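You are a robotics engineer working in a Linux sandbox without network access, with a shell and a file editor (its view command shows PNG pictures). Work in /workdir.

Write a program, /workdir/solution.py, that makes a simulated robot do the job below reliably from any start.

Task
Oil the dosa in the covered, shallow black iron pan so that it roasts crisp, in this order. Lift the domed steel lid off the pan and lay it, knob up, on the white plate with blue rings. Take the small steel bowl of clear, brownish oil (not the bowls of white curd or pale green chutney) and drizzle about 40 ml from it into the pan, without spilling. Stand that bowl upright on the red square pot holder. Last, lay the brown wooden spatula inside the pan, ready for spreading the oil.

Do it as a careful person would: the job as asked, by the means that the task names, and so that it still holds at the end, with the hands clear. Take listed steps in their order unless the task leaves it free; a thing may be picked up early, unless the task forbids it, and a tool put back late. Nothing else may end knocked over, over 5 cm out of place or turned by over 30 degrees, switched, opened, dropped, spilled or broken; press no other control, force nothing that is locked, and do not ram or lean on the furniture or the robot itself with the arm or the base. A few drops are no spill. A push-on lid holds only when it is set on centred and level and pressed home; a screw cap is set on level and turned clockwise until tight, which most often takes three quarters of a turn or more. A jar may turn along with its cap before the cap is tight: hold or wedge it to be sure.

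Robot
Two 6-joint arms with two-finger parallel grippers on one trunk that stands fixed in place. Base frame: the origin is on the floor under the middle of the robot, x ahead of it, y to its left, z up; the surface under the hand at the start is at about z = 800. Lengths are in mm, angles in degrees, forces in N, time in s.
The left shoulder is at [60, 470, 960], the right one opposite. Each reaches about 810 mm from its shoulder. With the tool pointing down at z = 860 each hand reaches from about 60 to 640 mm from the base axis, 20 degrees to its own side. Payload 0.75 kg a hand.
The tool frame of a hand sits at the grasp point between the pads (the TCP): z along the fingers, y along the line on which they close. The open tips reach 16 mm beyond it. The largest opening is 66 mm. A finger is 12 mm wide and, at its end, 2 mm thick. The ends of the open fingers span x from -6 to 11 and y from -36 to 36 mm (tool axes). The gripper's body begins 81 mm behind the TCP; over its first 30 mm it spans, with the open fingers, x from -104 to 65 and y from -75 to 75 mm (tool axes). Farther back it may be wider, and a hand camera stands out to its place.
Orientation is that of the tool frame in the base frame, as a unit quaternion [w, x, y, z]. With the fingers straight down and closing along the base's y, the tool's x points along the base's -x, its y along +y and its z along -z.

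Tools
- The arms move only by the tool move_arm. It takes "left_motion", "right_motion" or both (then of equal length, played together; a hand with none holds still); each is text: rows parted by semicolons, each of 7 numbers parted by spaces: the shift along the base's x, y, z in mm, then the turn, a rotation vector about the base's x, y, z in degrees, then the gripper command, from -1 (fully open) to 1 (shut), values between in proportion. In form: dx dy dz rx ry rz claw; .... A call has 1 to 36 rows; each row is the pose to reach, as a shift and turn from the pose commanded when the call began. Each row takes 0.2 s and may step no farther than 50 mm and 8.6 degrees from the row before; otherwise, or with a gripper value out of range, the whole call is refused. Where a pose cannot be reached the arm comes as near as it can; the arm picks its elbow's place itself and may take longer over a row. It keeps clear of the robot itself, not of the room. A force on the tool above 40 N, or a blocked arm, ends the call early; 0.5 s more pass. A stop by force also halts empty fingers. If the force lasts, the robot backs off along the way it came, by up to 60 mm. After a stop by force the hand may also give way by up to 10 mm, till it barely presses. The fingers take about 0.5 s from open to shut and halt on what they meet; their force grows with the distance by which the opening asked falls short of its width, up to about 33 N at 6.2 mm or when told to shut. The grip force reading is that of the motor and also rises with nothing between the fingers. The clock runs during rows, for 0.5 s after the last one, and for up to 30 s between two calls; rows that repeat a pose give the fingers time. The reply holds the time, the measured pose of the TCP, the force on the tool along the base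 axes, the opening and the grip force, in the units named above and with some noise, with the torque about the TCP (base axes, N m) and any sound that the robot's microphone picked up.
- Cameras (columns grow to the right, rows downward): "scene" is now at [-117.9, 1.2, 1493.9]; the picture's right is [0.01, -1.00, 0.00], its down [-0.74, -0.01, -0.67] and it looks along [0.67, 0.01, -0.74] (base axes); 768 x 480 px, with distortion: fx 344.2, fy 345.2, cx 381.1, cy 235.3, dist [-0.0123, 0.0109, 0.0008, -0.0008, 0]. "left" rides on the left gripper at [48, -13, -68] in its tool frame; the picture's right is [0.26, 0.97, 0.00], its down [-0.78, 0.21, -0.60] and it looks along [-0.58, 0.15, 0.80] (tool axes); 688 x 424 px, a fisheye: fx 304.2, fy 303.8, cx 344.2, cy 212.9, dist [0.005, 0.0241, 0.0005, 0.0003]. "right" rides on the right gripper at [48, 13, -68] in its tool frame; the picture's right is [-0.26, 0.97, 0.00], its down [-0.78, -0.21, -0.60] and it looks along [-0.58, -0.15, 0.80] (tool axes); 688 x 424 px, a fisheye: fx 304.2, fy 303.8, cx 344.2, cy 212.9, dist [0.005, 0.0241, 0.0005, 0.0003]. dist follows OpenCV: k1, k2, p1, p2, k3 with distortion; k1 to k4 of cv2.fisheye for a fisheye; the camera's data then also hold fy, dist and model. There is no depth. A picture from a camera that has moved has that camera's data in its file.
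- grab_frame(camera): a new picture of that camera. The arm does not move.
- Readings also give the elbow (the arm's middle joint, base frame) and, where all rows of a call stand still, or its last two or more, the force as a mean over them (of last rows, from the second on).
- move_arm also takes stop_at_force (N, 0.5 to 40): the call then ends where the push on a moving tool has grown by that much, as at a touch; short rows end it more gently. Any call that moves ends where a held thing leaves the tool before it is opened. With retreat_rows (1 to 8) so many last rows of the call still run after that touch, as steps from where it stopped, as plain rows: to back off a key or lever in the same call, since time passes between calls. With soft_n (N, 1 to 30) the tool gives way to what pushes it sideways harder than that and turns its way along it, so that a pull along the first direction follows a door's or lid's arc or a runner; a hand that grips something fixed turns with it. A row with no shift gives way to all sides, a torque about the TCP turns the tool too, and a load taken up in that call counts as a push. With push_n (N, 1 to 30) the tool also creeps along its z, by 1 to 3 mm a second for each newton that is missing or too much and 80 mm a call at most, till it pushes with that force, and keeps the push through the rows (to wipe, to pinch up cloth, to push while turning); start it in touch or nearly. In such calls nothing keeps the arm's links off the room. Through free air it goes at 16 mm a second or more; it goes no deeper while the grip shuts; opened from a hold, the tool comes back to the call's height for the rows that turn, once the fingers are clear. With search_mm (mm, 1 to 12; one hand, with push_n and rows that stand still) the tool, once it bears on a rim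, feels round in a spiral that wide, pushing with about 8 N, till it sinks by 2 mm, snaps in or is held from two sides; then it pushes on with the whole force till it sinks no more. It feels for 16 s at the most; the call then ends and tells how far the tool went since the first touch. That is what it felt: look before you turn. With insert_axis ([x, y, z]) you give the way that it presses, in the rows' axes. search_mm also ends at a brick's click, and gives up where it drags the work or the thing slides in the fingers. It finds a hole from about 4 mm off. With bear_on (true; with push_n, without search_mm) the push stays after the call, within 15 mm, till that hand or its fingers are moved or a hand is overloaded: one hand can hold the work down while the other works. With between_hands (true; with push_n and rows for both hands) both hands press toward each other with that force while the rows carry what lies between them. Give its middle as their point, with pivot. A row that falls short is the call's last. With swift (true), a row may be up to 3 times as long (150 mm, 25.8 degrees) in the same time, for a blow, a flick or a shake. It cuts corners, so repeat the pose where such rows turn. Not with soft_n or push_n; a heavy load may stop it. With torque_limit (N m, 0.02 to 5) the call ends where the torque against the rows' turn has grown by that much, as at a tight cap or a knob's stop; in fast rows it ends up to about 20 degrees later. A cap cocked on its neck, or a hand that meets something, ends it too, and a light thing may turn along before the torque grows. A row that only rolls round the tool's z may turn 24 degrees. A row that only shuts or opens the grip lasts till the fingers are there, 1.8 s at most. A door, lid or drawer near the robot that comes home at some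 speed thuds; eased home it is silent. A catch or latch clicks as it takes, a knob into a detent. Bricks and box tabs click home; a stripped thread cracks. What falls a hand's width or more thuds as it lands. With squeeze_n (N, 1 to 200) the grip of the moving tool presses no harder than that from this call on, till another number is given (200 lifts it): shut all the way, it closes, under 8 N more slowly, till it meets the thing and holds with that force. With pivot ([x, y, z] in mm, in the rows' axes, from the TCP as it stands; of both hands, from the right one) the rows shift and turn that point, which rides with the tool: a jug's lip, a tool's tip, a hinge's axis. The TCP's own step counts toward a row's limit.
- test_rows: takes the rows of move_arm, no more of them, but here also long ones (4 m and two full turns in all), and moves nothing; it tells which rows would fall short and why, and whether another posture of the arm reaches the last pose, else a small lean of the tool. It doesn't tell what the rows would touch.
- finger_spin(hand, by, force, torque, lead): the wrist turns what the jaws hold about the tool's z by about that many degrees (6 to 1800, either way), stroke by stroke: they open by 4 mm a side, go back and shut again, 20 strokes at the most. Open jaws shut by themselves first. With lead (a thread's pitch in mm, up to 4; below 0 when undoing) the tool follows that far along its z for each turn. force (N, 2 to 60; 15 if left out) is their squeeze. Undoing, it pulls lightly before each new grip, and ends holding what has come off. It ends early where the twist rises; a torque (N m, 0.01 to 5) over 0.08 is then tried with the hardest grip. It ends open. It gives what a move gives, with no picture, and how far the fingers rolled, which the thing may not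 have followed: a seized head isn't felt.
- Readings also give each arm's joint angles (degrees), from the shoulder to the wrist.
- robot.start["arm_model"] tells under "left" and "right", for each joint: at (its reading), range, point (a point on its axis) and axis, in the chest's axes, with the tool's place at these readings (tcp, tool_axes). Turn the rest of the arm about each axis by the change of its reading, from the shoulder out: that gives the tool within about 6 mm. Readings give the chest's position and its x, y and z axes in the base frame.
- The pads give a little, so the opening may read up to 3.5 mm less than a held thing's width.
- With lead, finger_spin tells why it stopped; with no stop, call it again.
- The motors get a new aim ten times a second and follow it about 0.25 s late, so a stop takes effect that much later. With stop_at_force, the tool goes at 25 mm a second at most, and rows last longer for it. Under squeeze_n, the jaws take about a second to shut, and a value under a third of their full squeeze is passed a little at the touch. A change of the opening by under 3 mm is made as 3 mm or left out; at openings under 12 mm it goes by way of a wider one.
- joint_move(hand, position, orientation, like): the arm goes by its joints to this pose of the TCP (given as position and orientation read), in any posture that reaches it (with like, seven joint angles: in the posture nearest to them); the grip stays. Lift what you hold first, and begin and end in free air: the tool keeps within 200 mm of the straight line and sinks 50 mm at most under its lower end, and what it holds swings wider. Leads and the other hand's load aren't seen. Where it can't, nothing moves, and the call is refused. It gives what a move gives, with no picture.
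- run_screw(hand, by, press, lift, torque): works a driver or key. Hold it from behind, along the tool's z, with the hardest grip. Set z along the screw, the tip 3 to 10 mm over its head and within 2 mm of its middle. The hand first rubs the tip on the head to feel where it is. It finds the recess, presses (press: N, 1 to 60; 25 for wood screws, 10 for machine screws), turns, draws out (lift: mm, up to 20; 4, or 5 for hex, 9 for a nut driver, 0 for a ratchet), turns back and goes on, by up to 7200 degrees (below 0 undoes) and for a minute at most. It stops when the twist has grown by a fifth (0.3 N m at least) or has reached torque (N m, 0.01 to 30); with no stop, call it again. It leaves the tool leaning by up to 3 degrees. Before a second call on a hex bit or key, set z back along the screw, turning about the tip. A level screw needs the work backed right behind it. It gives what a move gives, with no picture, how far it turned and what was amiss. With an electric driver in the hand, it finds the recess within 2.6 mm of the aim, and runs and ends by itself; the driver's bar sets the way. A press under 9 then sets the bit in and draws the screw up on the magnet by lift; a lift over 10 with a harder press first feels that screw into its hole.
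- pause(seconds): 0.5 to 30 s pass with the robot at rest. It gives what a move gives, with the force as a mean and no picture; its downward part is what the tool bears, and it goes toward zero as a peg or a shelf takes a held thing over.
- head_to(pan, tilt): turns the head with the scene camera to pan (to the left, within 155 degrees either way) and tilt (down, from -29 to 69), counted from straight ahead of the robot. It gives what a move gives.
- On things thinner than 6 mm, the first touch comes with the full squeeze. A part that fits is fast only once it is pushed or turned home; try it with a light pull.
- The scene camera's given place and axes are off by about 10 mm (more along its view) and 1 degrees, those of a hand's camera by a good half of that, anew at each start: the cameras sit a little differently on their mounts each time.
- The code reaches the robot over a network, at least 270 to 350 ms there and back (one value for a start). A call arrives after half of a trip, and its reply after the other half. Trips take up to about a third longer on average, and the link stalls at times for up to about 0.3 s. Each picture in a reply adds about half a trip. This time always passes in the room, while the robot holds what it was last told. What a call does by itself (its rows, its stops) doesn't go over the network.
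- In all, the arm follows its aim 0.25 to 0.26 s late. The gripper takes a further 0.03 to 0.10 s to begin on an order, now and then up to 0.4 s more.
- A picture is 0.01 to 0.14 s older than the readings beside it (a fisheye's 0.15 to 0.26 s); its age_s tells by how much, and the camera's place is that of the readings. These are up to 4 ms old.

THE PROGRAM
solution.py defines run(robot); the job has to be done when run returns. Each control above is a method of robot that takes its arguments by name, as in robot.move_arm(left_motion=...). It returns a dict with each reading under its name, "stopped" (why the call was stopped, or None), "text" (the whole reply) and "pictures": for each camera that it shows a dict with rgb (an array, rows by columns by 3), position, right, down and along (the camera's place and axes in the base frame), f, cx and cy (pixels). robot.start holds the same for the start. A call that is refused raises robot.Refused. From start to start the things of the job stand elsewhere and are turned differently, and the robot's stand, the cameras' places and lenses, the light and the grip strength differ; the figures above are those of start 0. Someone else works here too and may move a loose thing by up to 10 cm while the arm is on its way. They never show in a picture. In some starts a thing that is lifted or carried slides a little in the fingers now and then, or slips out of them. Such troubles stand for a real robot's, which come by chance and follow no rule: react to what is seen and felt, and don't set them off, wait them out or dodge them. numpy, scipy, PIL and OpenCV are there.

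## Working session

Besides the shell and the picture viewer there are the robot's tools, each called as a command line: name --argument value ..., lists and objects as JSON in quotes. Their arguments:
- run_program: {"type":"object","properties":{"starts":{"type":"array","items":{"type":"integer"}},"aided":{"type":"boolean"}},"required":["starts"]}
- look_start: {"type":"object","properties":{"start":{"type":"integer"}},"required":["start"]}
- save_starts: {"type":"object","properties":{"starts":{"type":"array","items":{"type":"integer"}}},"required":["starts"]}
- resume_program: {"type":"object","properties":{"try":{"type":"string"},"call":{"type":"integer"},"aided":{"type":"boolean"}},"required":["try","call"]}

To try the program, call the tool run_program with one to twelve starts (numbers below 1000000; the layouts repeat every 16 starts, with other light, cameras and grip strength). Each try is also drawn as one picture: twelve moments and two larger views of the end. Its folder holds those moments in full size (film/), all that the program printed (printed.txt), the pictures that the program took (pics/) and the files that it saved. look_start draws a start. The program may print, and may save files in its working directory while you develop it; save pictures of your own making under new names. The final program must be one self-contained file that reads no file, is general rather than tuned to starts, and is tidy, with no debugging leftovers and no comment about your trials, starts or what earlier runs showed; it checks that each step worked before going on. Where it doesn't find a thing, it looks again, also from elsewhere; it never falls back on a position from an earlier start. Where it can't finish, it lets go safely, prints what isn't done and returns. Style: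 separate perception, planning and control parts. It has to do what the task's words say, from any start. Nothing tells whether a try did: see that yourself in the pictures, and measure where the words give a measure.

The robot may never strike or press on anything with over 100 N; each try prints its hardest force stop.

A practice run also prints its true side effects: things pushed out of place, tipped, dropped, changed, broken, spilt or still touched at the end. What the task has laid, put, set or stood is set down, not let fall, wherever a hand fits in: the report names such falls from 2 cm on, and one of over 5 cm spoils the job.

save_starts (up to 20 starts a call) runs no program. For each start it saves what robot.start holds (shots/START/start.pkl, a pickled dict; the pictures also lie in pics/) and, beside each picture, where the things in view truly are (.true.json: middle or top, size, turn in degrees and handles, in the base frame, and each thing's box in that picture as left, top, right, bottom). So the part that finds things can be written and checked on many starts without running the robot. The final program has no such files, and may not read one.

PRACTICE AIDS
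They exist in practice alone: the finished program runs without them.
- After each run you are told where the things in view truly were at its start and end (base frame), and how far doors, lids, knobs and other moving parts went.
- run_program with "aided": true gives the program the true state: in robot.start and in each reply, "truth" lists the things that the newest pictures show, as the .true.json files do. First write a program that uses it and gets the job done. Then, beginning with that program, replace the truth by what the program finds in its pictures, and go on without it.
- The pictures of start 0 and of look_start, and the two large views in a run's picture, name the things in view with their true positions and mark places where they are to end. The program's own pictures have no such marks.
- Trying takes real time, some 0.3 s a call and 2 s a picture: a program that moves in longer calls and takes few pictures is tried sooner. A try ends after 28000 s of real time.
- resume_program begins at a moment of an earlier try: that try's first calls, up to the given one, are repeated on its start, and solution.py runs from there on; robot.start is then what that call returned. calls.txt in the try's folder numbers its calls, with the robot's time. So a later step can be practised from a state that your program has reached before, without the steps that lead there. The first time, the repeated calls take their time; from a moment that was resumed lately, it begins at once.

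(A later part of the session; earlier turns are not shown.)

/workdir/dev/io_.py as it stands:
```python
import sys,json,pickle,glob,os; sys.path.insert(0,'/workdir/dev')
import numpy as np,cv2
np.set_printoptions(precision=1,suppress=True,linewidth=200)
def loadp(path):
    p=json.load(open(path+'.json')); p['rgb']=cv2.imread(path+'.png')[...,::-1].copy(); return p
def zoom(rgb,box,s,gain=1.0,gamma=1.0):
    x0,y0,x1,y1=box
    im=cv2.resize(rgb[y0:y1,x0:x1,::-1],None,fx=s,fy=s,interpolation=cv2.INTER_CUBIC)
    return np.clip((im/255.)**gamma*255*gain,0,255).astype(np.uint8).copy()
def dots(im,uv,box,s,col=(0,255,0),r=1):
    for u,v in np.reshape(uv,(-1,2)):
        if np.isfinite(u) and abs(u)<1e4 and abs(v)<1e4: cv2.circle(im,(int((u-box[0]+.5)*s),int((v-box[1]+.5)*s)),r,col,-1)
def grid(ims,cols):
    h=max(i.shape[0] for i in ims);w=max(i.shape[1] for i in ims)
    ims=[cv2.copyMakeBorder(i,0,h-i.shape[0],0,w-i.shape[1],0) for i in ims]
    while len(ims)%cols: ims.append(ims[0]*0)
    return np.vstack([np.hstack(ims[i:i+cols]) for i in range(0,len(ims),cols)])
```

View /workdir/dev/a.png

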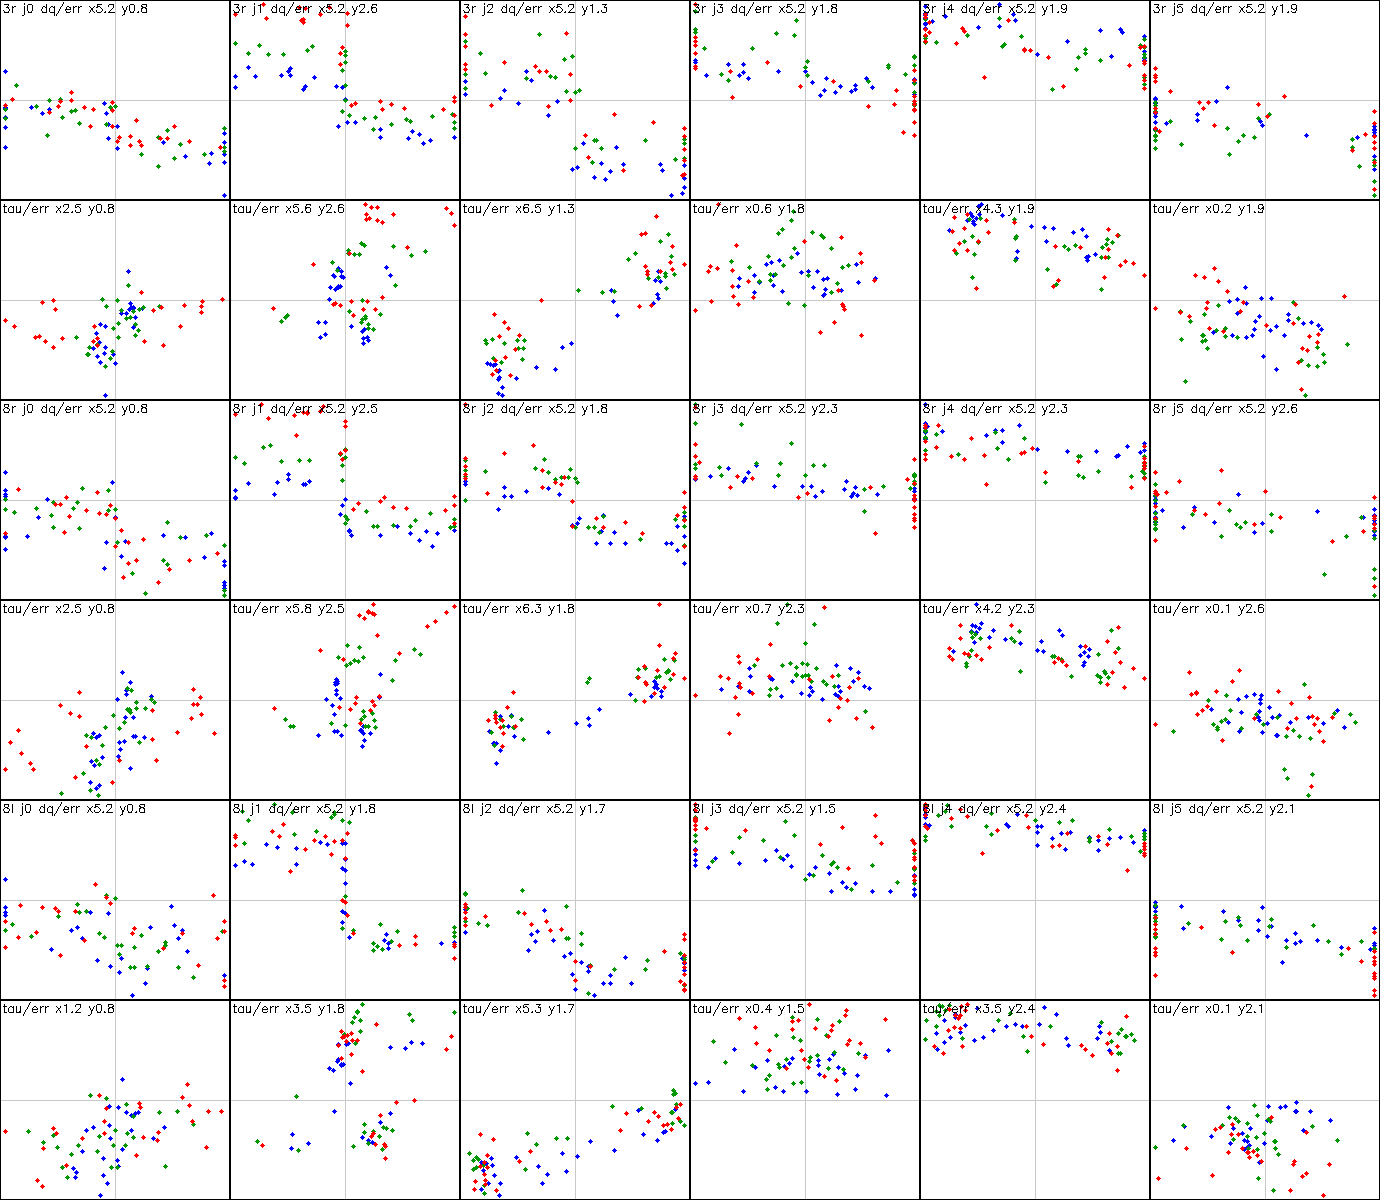

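```bash
cd /workdir; mkdir -p src
cat > src/1_geometry.py <<'EOF'
"""Oil the dosa: lid onto the plate, 40 ml of oil into the pan, bowl onto the pot holder,
spatula into the pan. Lengths are in mm, angles in degrees, places in the base frame."""
import copy
from typing import NamedTuple

import cv2
import numpy as np
from scipy.ndimage import map_coordinates, uniform_filter1d
from scipy.optimize import brentq, least_squares
from scipy.spatial.transform import Rotation

# --------------------------------------------------------------------------------------
# Geometry
# --------------------------------------------------------------------------------------
UP = np.array([0.0, 0.0, 1.0])


def unit(v):
    v = np.asarray(v, float)
    return v / (np.linalg.norm(v, axis=-1, keepdims=True) + 1e-12)


def turn(vector):
    """Rotation matrix of a rotation vector in degrees."""
    return Rotation.from_rotvec(np.radians(vector)).as_matrix()


def turn_vector(matrix):
    return np.degrees(Rotation.from_matrix(matrix).as_rotvec())


def angle_between(a, b):
    return float(np.degrees(np.arccos(np.clip(unit(a) @ unit(b), -1, 1))))


def toward(heading):
    """Level unit vector of a heading, counted from the base's x to the left."""
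    return np.array([np.cos(np.radians(heading)), np.sin(np.radians(heading)), 0.0])


def heading_of(v):
    return float(np.degrees(np.arctan2(v[1], v[0])))


def wrap(angle):
    return (angle + 180) % 360 - 180


def at_height(point, z):
    return np.array([point[0], point[1], z], float)


def tool_axes(heading, lean):
    """Fingers leaning from straight down toward a heading, closing along a level line."""
    return turn([0, 0, heading]) @ turn([0, -lean, 0]) @ np.diag([-1.0, 1.0, -1.0])


def ring(centre, radius, axis=UP, count=72):
    """Points of a circle and the outward direction at each."""
    axis = unit(axis)
    a = unit(np.cross([0.0, 1.0, 0.0], axis))
    t = np.linspace(0, 2 * np.pi, count, endpoint=False)[:, None]
    outward = np.cos(t) * a + np.sin(t) * np.cross(axis, a)
    return np.asarray(centre, float) + radius * outward, outward


class Pose(NamedTuple):
    """A frame: its origin and its axes as columns."""
    p: np.ndarray
    R: np.ndarray

    def out(self, local):
        return self.p + np.asarray(local, float) @ self.R.T

    def into(self, point):
        return (np.asarray(point, float) - self.p) @ self.R

    def shifted(self, by):
        return Pose(self.p + np.asarray(by, float), self.R)

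    def turned(self, vector, about):
        R = turn(vector)
        return Pose(about + R @ (self.p - about), R @ self.R)

    def then(self, other):
        return Pose(self.out(other.p), self.R @ other.R)

    def inverse(self):
        return Pose(-self.p @ self.R, self.R.T)


def square_axes(columns):
    u, _, vt = np.linalg.svd(np.array(columns, float).T)
    return u @ vt


class View:
    """A picture with its lens and its camera's pose; a hand's view also has the tool's pose."""

    def __init__(self, picture):
        self.rgb = np.asarray(picture["rgb"], np.float32)
        self.pose = Pose(np.array(picture["position"], float),
                         square_axes([picture["right"], picture["down"], picture["along"]]))
        self.focal = np.array([picture["f"], picture.get("fy", picture["f"])])
        self.middle = np.array([picture["cx"], picture["cy"]])
        self.dist = np.r_[np.ravel(picture.get("dist", [])), np.zeros(5)][:5]
        self.fisheye = picture.get("model") == "fisheye"
        self.tool = None
        self.hidden = np.zeros(self.rgb.shape[:2], bool)

    def seen_from(self, pose):
        other = copy.copy(self)
        other.pose = pose
        return other

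    def project(self, points):
        x, y, z = np.moveaxis(self.pose.into(points), -1, 0)
        k = self.dist
        if self.fisheye:
            r = np.hypot(x, y) + 1e-9
            t = np.arctan2(r, z)
            gain = t * np.polyval([k[3], k[2], k[1], k[0], 1], t * t) / r
            u, v = x * gain, y * gain
        else:
            a, b = x / np.maximum(z, 1e-3), y / np.maximum(z, 1e-3)
            r2 = np.minimum(a * a + b * b, 9.0)
            gain = np.polyval([k[4], k[1], k[0], 1], r2)
            u = a * gain + 2 * k[2] * a * b + k[3] * (r2 + 2 * a * a)
            v = b * gain + k[2] * (r2 + 2 * b * b) + 2 * k[3] * a * b
        return np.stack([u, v], -1) * self.focal + self.middle

    def sample(self, image, pixels, order=1):
        return map_coordinates(image, [pixels[..., 1], pixels[..., 0]], order=order,
                               mode="nearest", prefilter=False)

    def shows(self, pixels):
        """Which pixels lie in the picture and are not covered by the hand's own fingers."""
        rows, cols = self.hidden.shape
        u, v = np.round(np.moveaxis(np.clip(pixels, -9, 9999), -1, 0)).astype(int)
        inside = (u >= 2) & (u < cols - 2) & (v >= 2) & (v < rows - 2)
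        return inside & ~self.hidden[np.clip(v, 0, rows - 1), np.clip(u, 0, cols - 1)]

    def shade(self, blur=0.8):
        """Logarithmic brightness, so that an edge's strength does not depend on exposure."""
        return np.log(cv2.GaussianBlur(self.rgb.mean(2), (0, 0), blur) + 12)


EOF
cat > src/2a_fit.py <<'EOF'
# --------------------------------------------------------------------------------------
# Perception: fitting outlines to edges
# --------------------------------------------------------------------------------------
def outline_pixels(view, points, tangents, light_side):
    """Pixels of an outline and its unit normals in the picture, pointing to the light side."""
    pixels = view.project(points)
    along = unit(view.project(points + 0.2 * tangents) - pixels)
    normals = np.stack([-along[..., 1], along[..., 0]], -1)
    side = np.sum((view.project(points + 0.2 * light_side) - pixels) * normals, -1)
    return pixels, normals * np.where(side < 0, -1, 1)[..., None]


def nearest_edges(view, image, pixels, normals, reach):
    """The steepest rise of the image within reach along each normal, and its steepness."""
    steps = np.arange(-reach - 1, reach + 1.01, 0.5)
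    probes = pixels[:, None] + normals[:, None] * steps[None, :, None]
    profile = view.sample(image, probes)
    slope = (profile[:, 2:] - profile[:, :-2]) * view.shows(probes[:, 1:-1])
    steps = steps[1:-1]
    best = np.argmax((slope * (1 - 0.4 * (steps / (reach + 1)) ** 2))[:, 1:-1], 1) + 1
    rows = np.arange(len(best))
    before, peak, after = (slope[rows, best + k] for k in (-1, 0, 1))
    fine = np.clip(0.5 * (before - after) / np.minimum(before - 2 * peak + after, -1e-6), -1, 1)
    return pixels + normals * (steps[best] + 0.5 * fine)[:, None], peak


def fit_outline(view, image, model, guess, spread, reaches, contrast=0.04):
    """Fits model(x) -> (points, tangents, light_side) to the edges of an image.

    spread is how far each parameter is expected to lie from zero. Returns the parameters
    and the share of the visible outline that lies on an edge."""
    x = np.array(guess, float)
    support = 0.0
    for reach in reaches:
        pixels, normals = outline_pixels(view, *model(x))
        edges, steepness = nearest_edges(view, image, pixels, normals, reach)
        visible = view.shows(pixels)
        weight = np.clip(steepness / contrast - 0.3, 0, 1) * visible

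        def misfit(y):
            return np.sum((view.project(model(y)[0]) - edges) * normals, 1)

        for _ in range(3):
            w = weight / np.sqrt(1 + (misfit(x) / max(0.5, reach / 3)) ** 2)
            x = least_squares(lambda y: np.r_[w * misfit(y), y / spread], x, method="lm",
                              x_scale=spread, max_nfev=40).x
        support = np.sum(weight * (np.abs(misfit(x)) < 1.2)) / max(visible.sum(), 0.4 * len(edges))
    return x, float(support)


def best_shift(view, image, outline, shifts, contrast=0.04):
    """Of the given shifts of an outline, the one that lays most of it on edges."""
    points, tangents, light_side = outline
    normals = outline_pixels(view, points, tangents, light_side)[1]
    slope_v, slope_u = np.gradient(image)
    scores = []
    for chunk in np.array_split(shifts, 1 + len(shifts) // 4000):
        pixels = view.project(points[None] + chunk[:, None])
        rise = (view.sample(slope_u, pixels, 0) * normals[:, 0]
                + view.sample(slope_v, pixels, 0) * normals[:, 1])
        visible = view.shows(pixels)
        scores.append(np.sum(np.tanh(rise / contrast) * visible, 1)
                      / np.maximum(visible.sum(1), 0.7 * len(points)))
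    scores = np.concatenate(scores)
    return shifts[np.argmax(scores)], float(scores.max())


def shift_grid(reach, step, axes=np.eye(3)):
    """All shifts up to reach in steps of step along three axes (columns)."""
    lines = [s * np.arange(-round(r / s), round(r / s) + 1) for r, s in zip(reach, step)]
    return np.stack(np.meshgrid(*lines), -1).reshape(-1, 3) @ axes.T


class Disc(NamedTuple):
    """A circle in space, with the share of its outline that was found in the picture."""
    centre: np.ndarray
    axis: np.ndarray
    support: float


def ring_outline(centre, radius, axis, light_inside, count=72):
    points, outward = ring(centre, radius, axis, count)
    return points, np.cross(axis, outward), -outward if light_inside else outward


def fit_disc(view, centre, radius, reach, axis=UP, light_inside=True, tilt=4.0, contrast=0.04):
    """Finds a circle of known radius within reach (across the line of sight, along it)."""
    sight = unit(centre - view.pose.p)
    across = unit(np.cross(sight, [0.3, 1.0, 0.2]))
    frame = np.stack([across, np.cross(sight, across), sight], 1)
    distance = np.linalg.norm(centre - view.pose.p)
    step = 2.5 * distance / view.focal[0]
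    shifts = shift_grid([reach[0], reach[0], reach[1]],
                        [step, step, step * distance / radius], frame)
    shift, _ = best_shift(view, view.shade(1.6), ring_outline(centre, radius, axis, light_inside, 48),
                          shifts, contrast)

    def model(x):
        return ring_outline(centre + x[:3], radius, turn([x[3], x[4], 0]) @ axis, light_inside, 120)

    spread = np.array([reach[0], reach[0], reach[1], tilt, tilt], float)
    x, support = fit_outline(view, view.shade(), model, np.r_[shift, 0, 0], spread,
                             (6, 4, 2.5, 1.5), contrast)
    return Disc(centre + x[:3], turn([x[3], x[4], 0]) @ axis, support)


# --------------------------------------------------------------------------------------
# Perception: where a hand's camera sits, told by the fingers' edges in its picture
# --------------------------------------------------------------------------------------
FULL_OPENING = 66.0
STATED_MOUNT = {
    hand: Pose(np.array([47.6, 12.65 * s, -68.0]),
               square_axes([[-0.2562 * s, 0.9666, 0.0], [-0.7756, -0.2054 * s, -0.5969],
                            [-0.5769, -0.1533 * s, 0.8023]]))
    for hand, s in (("left", -1), ("right", 1))}
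# Straight edges of one finger in tool axes, y counted outward from its gripping face.
FINGER_EDGES = (((5.0, 0, 16), (-5.0, 0, 16), 8),
                ((-5.0, 0, 16), (-26.8, 6.1, -45), 20),
                ((5.0, 1.9, 16), (10.6, 14.15, -12), 16))
FINGER_HULL = ((6, -1, 17), (-6, -1, 17), (6, 3, 17), (-28, 5, -45), (-40, 8, -75), (12, 16, -12),
               (22, 0, -35), (22, 32, -35), (-28, 40, -45), (22, 40, -60), (10, 5, -75))


def on_finger(point, side, opening):
    return np.asarray(point, float) * [1, side, 1] + [0, side * opening / 2, 0]


def finger_outline(opening):
    points, tangents, light_side = [], [], []
    for side in (1, -1):
        for start, end, count in FINGER_EDGES:
            a, b = on_finger(start, side, opening), on_finger(end, side, opening)
            edge = a + np.linspace(0.12, 0.9, count)[:, None] * (b - a)
            points.append(edge)
            tangents.append(np.tile(unit(b - a), (count, 1)))
            light_side.append(unit(edge - on_finger((0, 4, -10), side, opening)))
    return np.vstack(points), np.vstack(tangents), np.vstack(light_side)


def finger_mask(view, mount, opening):
    """The pixels that a hand's own fingers and the lens's dark corners cover."""
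    mask = np.zeros(view.hidden.shape, np.uint8)
    share = np.linspace(0, 1, 8)[:, None, None, None]
    for side in (1, -1):
        corners = on_finger(FINGER_HULL, side, opening)
        points = (corners[None, :, None] * share + corners[None, None] * (1 - share)).reshape(-1, 3)
        pixels = view.seen_from(mount).project(points)
        cv2.fillConvexPoly(mask, cv2.convexHull(pixels.astype(np.int32)), 1)
    v, u = np.indices(mask.shape)
    return (mask > 0) | (np.hypot(u - view.middle[0], v - view.middle[1]) > 335)


def measure_mount(view, hand, opening):
    """The camera's true pose in the tool frame, and how well the fingers' edges fit it."""
    stated = STATED_MOUNT[hand]
    local = view.seen_from(stated)
    points, tangents, light_side = outline = finger_outline(opening)
    shift, _ = best_shift(local, view.shade(2.0), outline, shift_grid([14] * 3, [1.0] * 3), 0.05)

    def model(x):
        R = turn(x[3:])
        return (points - stated.p + x[:3]) @ R.T + stated.p, tangents @ R.T, light_side @ R.T

    x, support = fit_outline(local, view.shade(), model, np.r_[shift, 0, 0, 0],
                             np.array([8, 8, 8, 0.8, 0.8, 0.8]), (6, 3, 2, 1.5))
    return Pose(stated.p - x[:3], turn(x[3:]).T @ stated.R), support


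EOF
cat > src/4_control.py <<'EOF'
# --------------------------------------------------------------------------------------
# Control
# --------------------------------------------------------------------------------------
class Trouble(Exception):
    """A step that could not be done."""


class Hand:
    """One arm with its gripper and camera, steered in closed loop on its readings."""

    def __init__(self, body, name):
        self.body, self.name = body, name
        self.arm = Arm(body.robot.start, name)
        self.mount = STATED_MOUNT[name]
        self.claw = -1.0
        self.slack = np.zeros(3)  # where waist, shoulder and elbow stand in their play, -1 to 1

    def reading(self, what):
        return self.body.readings[f"{self.name}_{what}"]

    @property
    def pose(self):
        w, x, y, z = self.reading("orientation")
        return Pose(np.array(self.reading("position"), float),
                    Rotation.from_quat([x, y, z, w]).as_matrix())

    @property
    def opening(self):
        return self.reading("grip_width")

    def look(self):
        view = View(self.body.robot.grab_frame(camera=self.name)["pictures"][self.name])
        view.tool = view.pose.then(STATED_MOUNT[self.name].inverse())
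        view.pose = view.tool.then(self.mount)
        view.hidden = finger_mask(view, self.mount, self.opening)
        return view

    def _rows(self, path):
        """Rows for a path, led by the play of every joint that changes its direction."""
        start = self.pose
        angles, slack = self.arm.angles(start), self.slack
        rows, last = [], np.zeros(6)
        for pose in path:
            ahead = self.arm.angles(pose)
            slack = np.clip(slack + (ahead - angles) / 0.1, -1, 1)
            angles = ahead
            led = self.arm.nudged(pose, self.arm.play(pose) * (slack - self.slack))
            row = np.r_[led.p - start.p, turn_vector(led.R @ start.R.T)]
            parts = int(max(np.linalg.norm(row[:3] - last[:3]) / 48,
                            np.linalg.norm(row[3:] - last[3:]) / 8.3)) + 1
            rows += [last + (row - last) * k / parts for k in range(1, parts + 1)]
            last = row
        return rows, slack

    def _play(self, rows, **options):
        """Runs rows in as many calls as they need; tells why they were stopped, if they were."""
        done = np.zeros(6)
        for first in range(0, len(rows), MAX_ROWS):
            chunk = rows[first:first + MAX_ROWS]
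            text = ";".join(" ".join(f"{v:.2f}" for v in (
                *(row[:3] - done[:3]), *turn_vector(turn(row[3:]) @ turn(done[3:]).T), self.claw))
                for row in chunk)
            reply = self.body.call("move_arm", **{f"{self.name}_motion": text}, **options)
            if reply.get("stopped"):
                return reply["stopped"]
            done = chunk[-1]
        return None

    def follow(self, path, rest=1, **options):
        rows, self.slack = self._rows(path)
        return self._play(rows + [rows[-1]] * rest, **options)

    def move(self, goal, pace=BRISK, pivot=(0, 0, 0), rest=1, **options):
        return self.follow(straight_path(self.pose, goal, pace, pivot), rest, **options)

    def reach(self, goal, pace=BRISK, pivot=(0, 0, 0), within=2.5, tries=4):
        """Moves to a pose and corrects till the readings agree with it."""
        for _ in range(tries):
            stopped = self.move(goal, pace, pivot)
            if stopped or (np.linalg.norm(self.pose.p - goal.p) < within and
                           np.linalg.norm(turn_vector(self.pose.R @ goal.R.T)) < 0.5 * within):
                break
        return stopped

    def set_opening(self, width, rows=3, **options):
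        self.claw = float(np.clip(1 - 2 * width / FULL_OPENING, -1, 1))
        return self._play([np.zeros(6)] * rows, **options)


class Body:
    """The robot: two hands, the head's camera and the newest readings."""

    def __init__(self, robot):
        self.robot = robot
        self.readings = dict(robot.start)
        self.left, self.right = Hand(self, "left"), Hand(self, "right")

    def call(self, tool, **arguments):
        reply = getattr(self.robot, tool)(**arguments)
        self.readings.update(reply)
        return reply

    def look(self):
        return View(self.robot.grab_frame(camera="scene")["pictures"]["scene"])


EOF
cat > src/3a_arm.py <<'EOF'
# --------------------------------------------------------------------------------------
# Planning: the arm and its paths
# --------------------------------------------------------------------------------------
MAX_ROWS = 36
# Paces: mean mm and degrees for each row.
BRISK, STEADY, GENTLE, CREEP = (28.0, 5.0), (14.0, 3.0), (6.0, 1.5), (2.5, 0.6)


class Arm:
    """The three joints that carry the wrist: waist, shoulder and elbow."""

    def __init__(self, start, name):
        model = start["arm_model"][name]
        shoulder, elbow, wrist = (np.array(model["point"][i], float) for i in (1, 3, 5))
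        self.shoulder = shoulder + start["chest position"]
        self.upper = np.linalg.norm(elbow - shoulder)
        self.fore = np.linalg.norm(wrist - elbow)
        self.hand = np.linalg.norm(model["tcp"] - wrist)

    def to_wrist(self, pose):
        return pose.out([0, 0, -self.hand]) - self.shoulder

    def spare(self, pose):
        """How much farther the wrist could stretch."""
        return self.upper + self.fore - np.linalg.norm(self.to_wrist(pose))

    def bearing(self, point):
        return heading_of(point - self.shoulder)

    def angles(self, pose):
        """Heading, the upper arm's dip and the elbow's bend."""
        wrist = self.to_wrist(pose)
        a, b = self.upper, self.fore
        d = min(np.linalg.norm(wrist), a + b - 1e-3)
        dip = -np.arcsin(wrist[2] / np.linalg.norm(wrist)) - np.arccos((a*a + d*d - b*b) / (2*a*d))
        bend = np.arccos((d*d - a*a - b*b) / (2*a*b))
        return np.r_[heading_of(wrist), np.degrees([dip, bend])]

    def play(self, pose):
        """Half the lost motion of each joint; the shoulder's grows with the arm's reach."""
        reach = np.linalg.norm(self.to_wrist(pose)[:2])
        return np.array([0.15, np.interp(reach, [250, 600], [0.55, 1.05]), 0.3])

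    def nudged(self, pose, by):
        """The pose after the three joints have turned a little."""
        heading, dip, _ = self.angles(pose)
        axis = toward(heading + 90)
        elbow = self.shoulder + turn(axis * dip) @ toward(heading) * self.upper
        pose = pose.turned(axis * by[2], elbow).turned(axis * by[1], self.shoulder)
        return pose.turned(UP * by[0], self.shoulder)

    def least_lean(self, point, heading, least, spare=20.0):
        """The smallest lean of the tool with which a point is reached with some stretch to spare."""
        for lean in np.arange(least, 66.0):
            if self.spare(Pose(point, tool_axes(heading, lean))) >= spare:
                break
        return float(lean)


def straight_path(start, goal, pace, pivot=(0, 0, 0)):
    """Poses that carry a point of the tool along a straight line, easing in and out."""
    a, b = start.out(pivot), goal.out(pivot)
    spin = turn_vector(goal.R @ start.R.T)
    count = int(max(np.linalg.norm(b - a) / pace[0], np.linalg.norm(spin) / pace[1])) + 1
    path = []
    for t in np.arange(1, count + 1) / count:
        share = t - 0.6 * np.sin(2 * np.pi * t) / (2 * np.pi)
        R = turn(spin * share) @ start.R
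        path.append(Pose(a + share * (b - a) - R @ np.asarray(pivot, float), R))
    return path


EOF
cat > dev/devlog.py <<'EOF'

# ---- development wrapper: logs every call ----
import pickle as _pk, traceback as _tb, time as _time
np.set_printoptions(precision=1, suppress=True, linewidth=200)
_LOG = open('log.txt', 'w')
def log(*a):
    _LOG.write(' '.join(str(round(x, 2)) if isinstance(x, (float, np.floating)) else str(x) for x in a) + '\n'); _LOG.flush()
class _Spy:
    def __init__(s, robot):
        s._r = robot; s.start = robot.start; s.Refused = robot.Refused; s.n = 0; s.truth = {}; s.last = robot.start
        s._truth(robot.start)
    def _truth(s, r):
        for o in r.get('truth') or []: s.truth[o['name']] = o
    def __getattr__(s, name):
        def f(**k):
            s.n += 1
            r = getattr(s._r, name)(**k); s._truth(r)
            if name == 'grab_frame':
                cam = k['camera']; p = dict(r['pictures'][cam])
                cv2.imwrite(f'v{s.n:03d}_{cam}.png', np.asarray(p.pop('rgb'))[..., ::-1])
                _pk.dump((p, {a: b for a, b in s.last.items() if a not in ('pictures', 'truth', 'text')}, r.get('truth')), open(f'v{s.n:03d}_{cam}.pkl', 'wb'))
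                log(f'  #{s.n} pic {cam}')
            else:
                if 'time' in r: s.last = r
                hs = [h for h in ('left', 'right') if h + '_motion' in k] or ['right']
                for h in hs:
                    if h + '_position' not in r: log(f'  #{s.n}', name, r.get('text')); continue
                    w, x, y, z = r[h + '_orientation']; R = Rotation.from_quat([x, y, z, w]).as_matrix()
                    extra = [l for l in r['text'].split('\n') if not l.startswith(('time', 'left', 'right', 'chest', 'head'))]
                    log(f'  #{s.n}', name[:4], h[0], len(k.get(h + '_motion', '').split(';')), 't', r['time'], r[h + '_position'], 'hd %.1f lean %.1f yz %.1f' % (heading_of(R[:, 1]) - 90, angle_between(R[:, 2], -UP), np.degrees(np.arcsin(R[2, 1]))),
                        'F', r[h + '_ft_force'], 'w', r[h + '_grip_width'], r[h + '_grasp_force'], 'q', [round(v) for i, v in enumerate(r[h + '_joint angles']) if i != 2], r['stopped'] or '', *extra)
            return r
        return f
_real_run = run
def run(robot):
    try: _real_run(_Spy(robot))
    except Exception:
        log(_tb.format_exc()); raise
EOF
cat > dev/build.sh <<'EOF'
#!/bin/bash
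# build.sh final | dev | <experiment file>
cd /workdir
case $1 in
 final) cat src/[1-5]*.py | grep -v '#DEV$' > solution.py;;
 dev) cat src/[1-5]*.py dev/devlog.py > solution.py;;
 *) cat src/[1-5]*.py $1 dev/devlog.py > solution.py;;
esac
cat src/[1-5]*.py | grep -v '#DEV$' > dev/sol.py
python3 -m py_compile solution.py dev/sol.py
EOF
chmod +x dev/build.sh; dev/build.sh final
cat >> dev/io_.py <<'EOF'
def loadv(path,mount=None):
    """a view saved by the dev wrapper"""
    import sol
    path=glob.glob(path+'*.pkl')[0][:-4]
    p,rd,truth=pickle.load(open(path+'.pkl','rb')); p['rgb']=cv2.imread(path+'.png')[...,::-1].copy()
    v=sol.View(p); h=path.split('_')[-1]; v.rd=rd; v.truth={o['name']:o for o in truth or []}; v.name=os.path.basename(path)
    if h!='scene': hand_view(v,h,mount,rd[h+'_grip_width'])
    return v
def hand_view(v,h,mount,w):
    import sol
    v.tool=v.pose.then(sol.STATED_MOUNT[h].inverse())
    if mount is not None:
        v.pose=v.tool.then(mount); v.hidden=sol.finger_mask(v,mount,w)
    return v
EOF
cat > dev/t6.py <<'EOF'
from io_ import *
from sol import *
import time
Ms={}
for st in (0,3):
  for h,n in (('left','005'),('right','006')):
    t=time.time();v=View(loadp(f'runs/004_start{st}/pics/{n}_{h}'));m,s=measure_mount(v,h,66);Ms[st,h]=m
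    print(st,h,m.p-STATED_MOUNT[h].p,turn_vector(m.R@STATED_MOUNT[h].R.T),s,time.time()-t)
ims=[]
for n,box in [('004_right',(250,30,450,200)),('007_right',(250,30,450,200)),('009_right',(265,90,465,260)),('011_right',(280,10,480,180))]:
    v=hand_view(View(loadp('runs/003_start3/pics/'+n)),'right',Ms[3,'right'],66); im=zoom(v.rgb*(1-.5*v.hidden[...,None]),box,3,gamma=0.6)
    t=time.time();d=fit_disc(v,np.array([688,-166,861.]),47.5,(30,20));print(d,time.time()-t)
    dots(im,v.project(ring(d.centre,47.5,d.axis)[0]),box,3)
    ims.append(im)
cv2.imwrite('dev/a.png',grid(ims,2))
EOF
python3 dev/t6.py
```

```text
0 left [-3.1 -2.6  5.1] [-0.2  0.   0.2] 1.0 0.27120137214660645
0 right [-7.8 -4.1  3.6] [-0.   0.2  0.1] 1.0 0.22965598106384277
3 left [-3.1  2.8  1.4] [-0.1  0.1 -0.4] 1.0 0.22240638732910156
3 right [ 4.  -3.  -5.2] [-0.5  0.3 -0.4] 1.0 0.2196063995361328
Disc(centre=array([ 693.8, -171.5,  867.2]), axis=array([-0.1,  0.1,  1. ]), support=0.9833223342895507) 0.05614972114562988
Disc(centre=array([ 683.5, -173.2,  873.9]), axis=array([0., 0., 1.]), support=0.6699726740519206) 0.0957796573638916
Disc(centre=array([ 685.4, -158.5,  862.5]), axis=array([-0. ,  0.1,  1. ]), support=0.9508350331296203) 0.18986845016479492
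Disc(centre=array([ 698. , -155.1,  863. ]), axis=array([0., 0., 1.]), support=0.5416841506958008) 0.12361955642700195/workdir/dev/io_.py:9: RuntimeWarning: invalid value encountered in power
  return np.clip((im/255.)**gamma*255*gain,0,255).astype(np.uint8).copy()
/workdir/dev/io_.py:9: RuntimeWarning: invalid value encountered in cast
  return np.clip((im/255.)**gamma*255*gain,0,255).astype(np.uint8).copy()
```

View /workdir/dev/a.png

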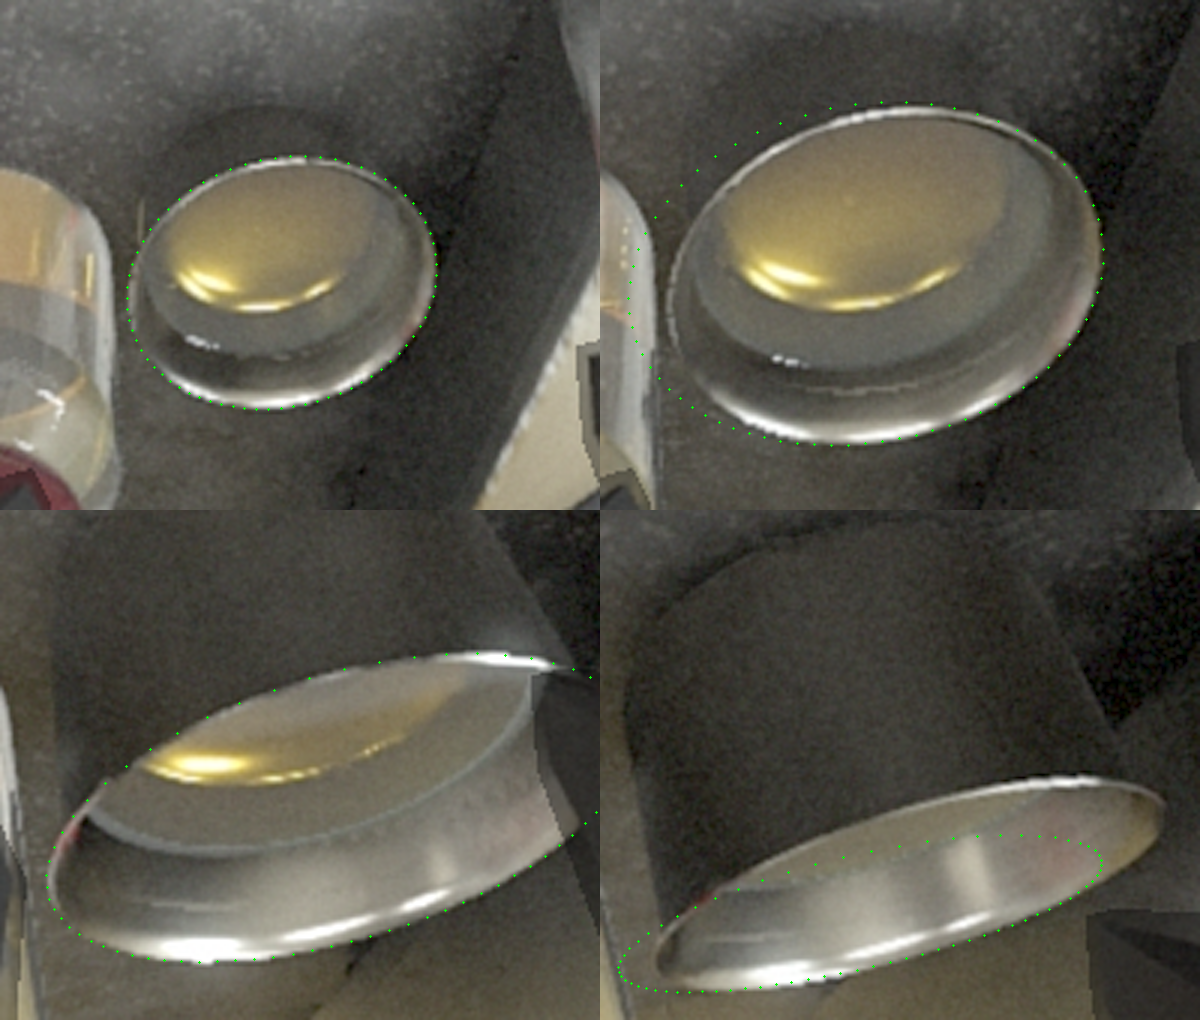

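```bash
cd /workdir; python3 - <<'EOF'
s=open('src/2a_fit.py').read()
a=s.index('def best_shift'); b=s.index('def shift_grid')
s=s[:a]+'''def shift_scores(view, image, outline, shifts, contrast=0.04):
    """For each shift of an outline, how much of it then lies on edges (at most 1)."""
    points, tangents, light_side = outline
    normals = outline_pixels(view, points, tangents, light_side)[1]
    slope_v, slope_u = np.gradient(image)
    scores = []
    for chunk in np.array_split(shifts, 1 + len(shifts) // 4000):
        pixels = view.project(points[None] + chunk[:, None])
        rise = (view.sample(slope_u, pixels, 0) * normals[:, 0]
                + view.sample(slope_v, pixels, 0) * normals[:, 1])
        visible = view.shows(pixels)
        scores.append(np.sum(np.tanh(rise / contrast) * visible, 1)
                      / np.maximum(visible.sum(1), 0.7 * len(points)))
    return np.concatenate(scores)


def peaks(places, scores, count, apart):
    """Indices of the best-scoring places that lie apart from each other."""
    scores, found = np.array(scores, float), []
    while len(found) < count and np.isfinite(scores.max()):
        found.append(int(np.argmax(scores)))
        scores[np.linalg.norm(places - places[found[-1]], axis=1) < apart] = -np.inf
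    return found


'''+s[b:]
a=s.index('def fit_disc'); b=s.index('# ------',a)
s=s[:a]+'''def fit_disc(view, centre, radius, reach, axis=UP, light_inside=True, tilt=4.0, contrast=0.04):
    """Finds a circle of known radius within reach (across the line of sight, along it)."""
    sight = unit(centre - view.pose.p)
    across = unit(np.cross(sight, axis + [0.01, 0.0, 0.0]))
    frame = np.stack([across, np.cross(sight, across), sight], 1)
    distance = np.linalg.norm(centre - view.pose.p)
    step = max(2.2 * distance / view.focal[0], reach[0] / 24)
    shifts = shift_grid([reach[0], reach[0], reach[1]], [step, step, step * distance / radius], frame)
    coarse, fine = view.shade(1.3), view.shade()

    def model(x, count=120):
        return ring_outline(centre + x[:3], radius, turn([x[3], x[4], 0]) @ axis, light_inside, count)

    guesses = []
    for lean in (-tilt, 0, tilt):
        spin = across[:2] * lean
        scores = shift_scores(view, coarse, model(np.r_[0, 0, 0, spin], 48), shifts, contrast)
        guesses += [(scores[i], np.r_[shifts[i], spin]) for i in peaks(shifts, scores, 3, 3 * step)]
    guesses.sort(key=lambda guess: -guess[0])
    spread = np.array([reach[0], reach[0], reach[1], tilt, tilt], float)
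    x, support = max((fit_outline(view, fine, model, guess, spread, (5, 3.5, 2.5, 1.5), contrast)
                      for _, guess in guesses[:5]), key=lambda fit: fit[1])
    return Disc(centre + x[:3], turn([x[3], x[4], 0]) @ axis, support)


'''+s[b:]
s=s.replace('''    shift, _ = best_shift(local, view.shade(2.0), outline, shift_grid([14] * 3, [1.0] * 3), 0.05)
''','''    shifts = shift_grid([14] * 3, [1.0] * 3)
    shift = shifts[np.argmax(shift_scores(local, view.shade(2.0), outline, shifts, 0.05))]
''')
open('src/2a_fit.py','w').write(s)
s=open('dev/io_.py').read()
s=s.replace("(im/255.)**gamma","(np.clip(im,0,255)/255.)**gamma")
open('dev/io_.py','w').write(s)
EOF
dev/build.sh final; python3 dev/t6.py | tail -4
cat > dev/e4.py <<'EOF'
def run(robot):
    B=Body(robot); L,R=B.left,B.right
    T=robot.truth
    pan=at_height(T['steel pan lid']['centre'],826); plate=np.array(T['dinner plate']['centre'])
    bowl=at_height(pan+[288,-166,0],861)
    for H,s in ((L,1),(R,-1)):
        H.move(Pose(np.array([300,250*s,1100.]),tool_axes(-30*s,0)))
        H.move(Pose(np.array([480,280 if s>0 else -200,1180.]),tool_axes(-10 if s>0 else 25,65)))
        v=H.look(); v.hidden[:]=False; H.mount,sup=measure_mount(v,H.name,H.opening); log('mount',H.mount.p,sup)
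    R.move(Pose(np.array([330,-330,1080.]),tool_axes(30,10)))
    # lid
    hd=L.arm.bearing(pan); lean=L.arm.least_lean(at_height(pan,900),hd,15); log('lean',lean)
    L.move(Pose(at_height(pan,1000),tool_axes(hd,lean)))
    L.reach(Pose(at_height(pan,920),tool_axes(hd,lean))); L.look()
    L.reach(Pose(at_height(pan,877),tool_axes(hd,lean)),GENTLE); L.look()
    L.set_opening(0)
    L.move(Pose(at_height(pan,950),tool_axes(hd,lean)),STEADY)
    L.move(Pose(at_height(plate,950),tool_axes(-25,lean)),STEADY)
    L.reach(Pose(at_height(plate,874),tool_axes(-25,lean)),GENTLE)
    L.set_opening(66)
    L.move(Pose(at_height(plate,1000),tool_axes(-25,lean)))
    # bowl
    R.reach(Pose(bowl+[-90,-50,150],tool_axes(35,25)))
    d=fit_disc(R.look(),bowl,47.5,(30,20)); log(d); bowl=d.centre
    hd=45
    def grip_pose(c):
        p=c+44*toward(hd+90)-[0,0,9]
        return Pose(p,tool_axes(hd,R.arm.least_lean(p,hd,45,12)))
    R.set_opening(40)
    for back,up in ((60,75),(45,50)):
        R.reach(grip_pose(bowl).shifted(-back*toward(hd)+[0,0,up]),STEADY)
        d=fit_disc(R.look(),bowl,47.5,(20,15)); log(d)
        if d.support>0.6: bowl=d.centre
    g=grip_pose(bowl); log('grip',g.p)
    R.reach(g.shifted([0,0,35]),GENTLE); R.look()
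    R.reach(g,GENTLE); R.look(); B.look()
    R.set_opening(0); R.look()
    R.reach(g.shifted([0,0,40]),GENTLE); R.look()
    R.reach(g.shifted(-130*toward(hd)+[0,0,70]),GENTLE); R.look(); B.look()
    inhand=g.into(bowl); lean=angle_between(g.R[:,2],-UP)
    hd=80
    Rm=tool_axes(hd,lean); c=at_height(pan-50*toward(hd),915)
    R.reach(Pose(c-Rm@inhand,Rm),STEADY,pivot=inhand); R.look(); B.look()
    for hl,dist,off in ((-80,175,35),(-80,175,55),(-45,175,45)):
        Rl=tool_axes(hl,off-22); sight=np.sin(np.radians(off))*toward(hl)-np.cos(np.radians(off))*UP
        L.reach(Pose(c-dist*sight-Rl@L.mount.p,Rl)); L.look()
EOF
dev/build.sh dev/e4.py
```

```text
Disc(centre=array([ 693.8, -171.5,  867.2]), axis=array([-0.1,  0.1,  1. ]), support=0.9833522160847982) 0.26191282272338867
Disc(centre=array([ 691.4, -166. ,  863.8]), axis=array([-0. ,  0.1,  1. ]), support=0.975) 0.37664151191711426
Disc(centre=array([ 685. , -158.6,  862.6]), axis=array([-0. ,  0.1,  1. ]), support=0.950038991075881) 0.576441764831543
Disc(centre=array([ 712.1, -142.6,  860.1]), axis=array([-0.,  0.,  1.]), support=0.729366683959961) 0.55538010597229
```

run_program --starts '[3]' --aided true

```text
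start 3: the program ran to its end; ended at 115 s after 65 calls; force stops 0; side effects: oil bowl is still touched; picture: runs/006_start3/film.png
truly, at the start (base frame, mm): steel pan lid middle [400.0, 0.0, 852.0], turned -90.0 degrees; dinner plate middle [380.0, 320.0, 812.0], turned -90.0 degrees; steel oil bowl middle [688.0, -166.0, 831.0], turned -90.0 degrees; iron dosa pan middle [400.0, 0.0, 813.0], turned -90.0 degrees; pot holder middle [429.0, -301.0, 806.0], turned -88.0 degrees; wooden spatula middle [266.0, -354.0, 807.0], turned -74.0 degrees; oil spoon middle [565.0, -200.0, 807.0], turned 82.0 degrees; right burner knob middle [588.0, 26.0, 881.0], turned to 0.0 degrees (shut 0.0, open 170.0); middle burner knob middle [588.0, 257.0, 881.0], turned to 0.0 degrees (shut 0.0, open 170.0); lid middle [722.0, -263.0, 940.0], turned -72.0 degrees; lid middle [685.0, -395.0, 957.0], turned 180.0 degrees
truly, at the end (base frame, mm): steel pan lid middle [384.0, 323.0, 851.0], turned -61.0 degrees; dinner plate middle [380.0, 320.0, 812.0], turned -90.0 degrees; steel oil bowl middle [393.0, -51.0, 883.0], turned -52.0 degrees; iron dosa pan middle [400.0, 0.0, 813.0], turned -90.0 degrees; pot holder middle [429.0, -301.0, 806.0], turned -88.0 degrees; wooden spatula middle [266.0, -354.0, 807.0], turned -74.0 degrees; ragi dosa middle [400.0, 0.0, 805.0], its own corners [[370.0, 92.0, 805.0], [304.0, -12.0, 805.0], [412.0, -94.0, 805.0], [496.0, 2.0, 805.0]], 100% lying open; right burner knob middle [588.0, 26.0, 881.0], turned to 0.0 degrees (shut 0.0, open 170.0); oil spoon middle [565.0, -200.0, 807.0], turned 82.0 degrees; middle burner knob middle [588.0, 257.0, 881.0], turned to 0.0 degrees (shut 0.0, open 170.0); low pan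 support middle [778.0, 27.0, 925.0], turned -45.0 degrees; burner head middle [778.0, 27.0, 913.0], turned -90.0 degrees; lid middle [720.0, -266.0, 940.0], turned -66.0 degrees; drip tray middle [778.0, 27.0, 905.0], turned -70.0 degrees; oil jar middle [720.0, -266.0, 874.0], turned -66.0 degrees
truly, parts that move: right burner knob turns from 0 (shut) to 170 (open) degrees: 0 at the start, 0 to 0 on the way, 0 at the end; middle burner knob turns from 0 (shut) to 170 (open) degrees: 0 at the start, 0 to 0 on the way, 0 at the end; left burner knob turns from 0 (shut) to 170 (open) degrees: 0 at the start, 0 to 0 on the way, 0 at the end; spice rack drawer slides from 0 (shut) to 70 (open) mm: 0 at the start, 0 to 0 on the way, 0 at the end
```

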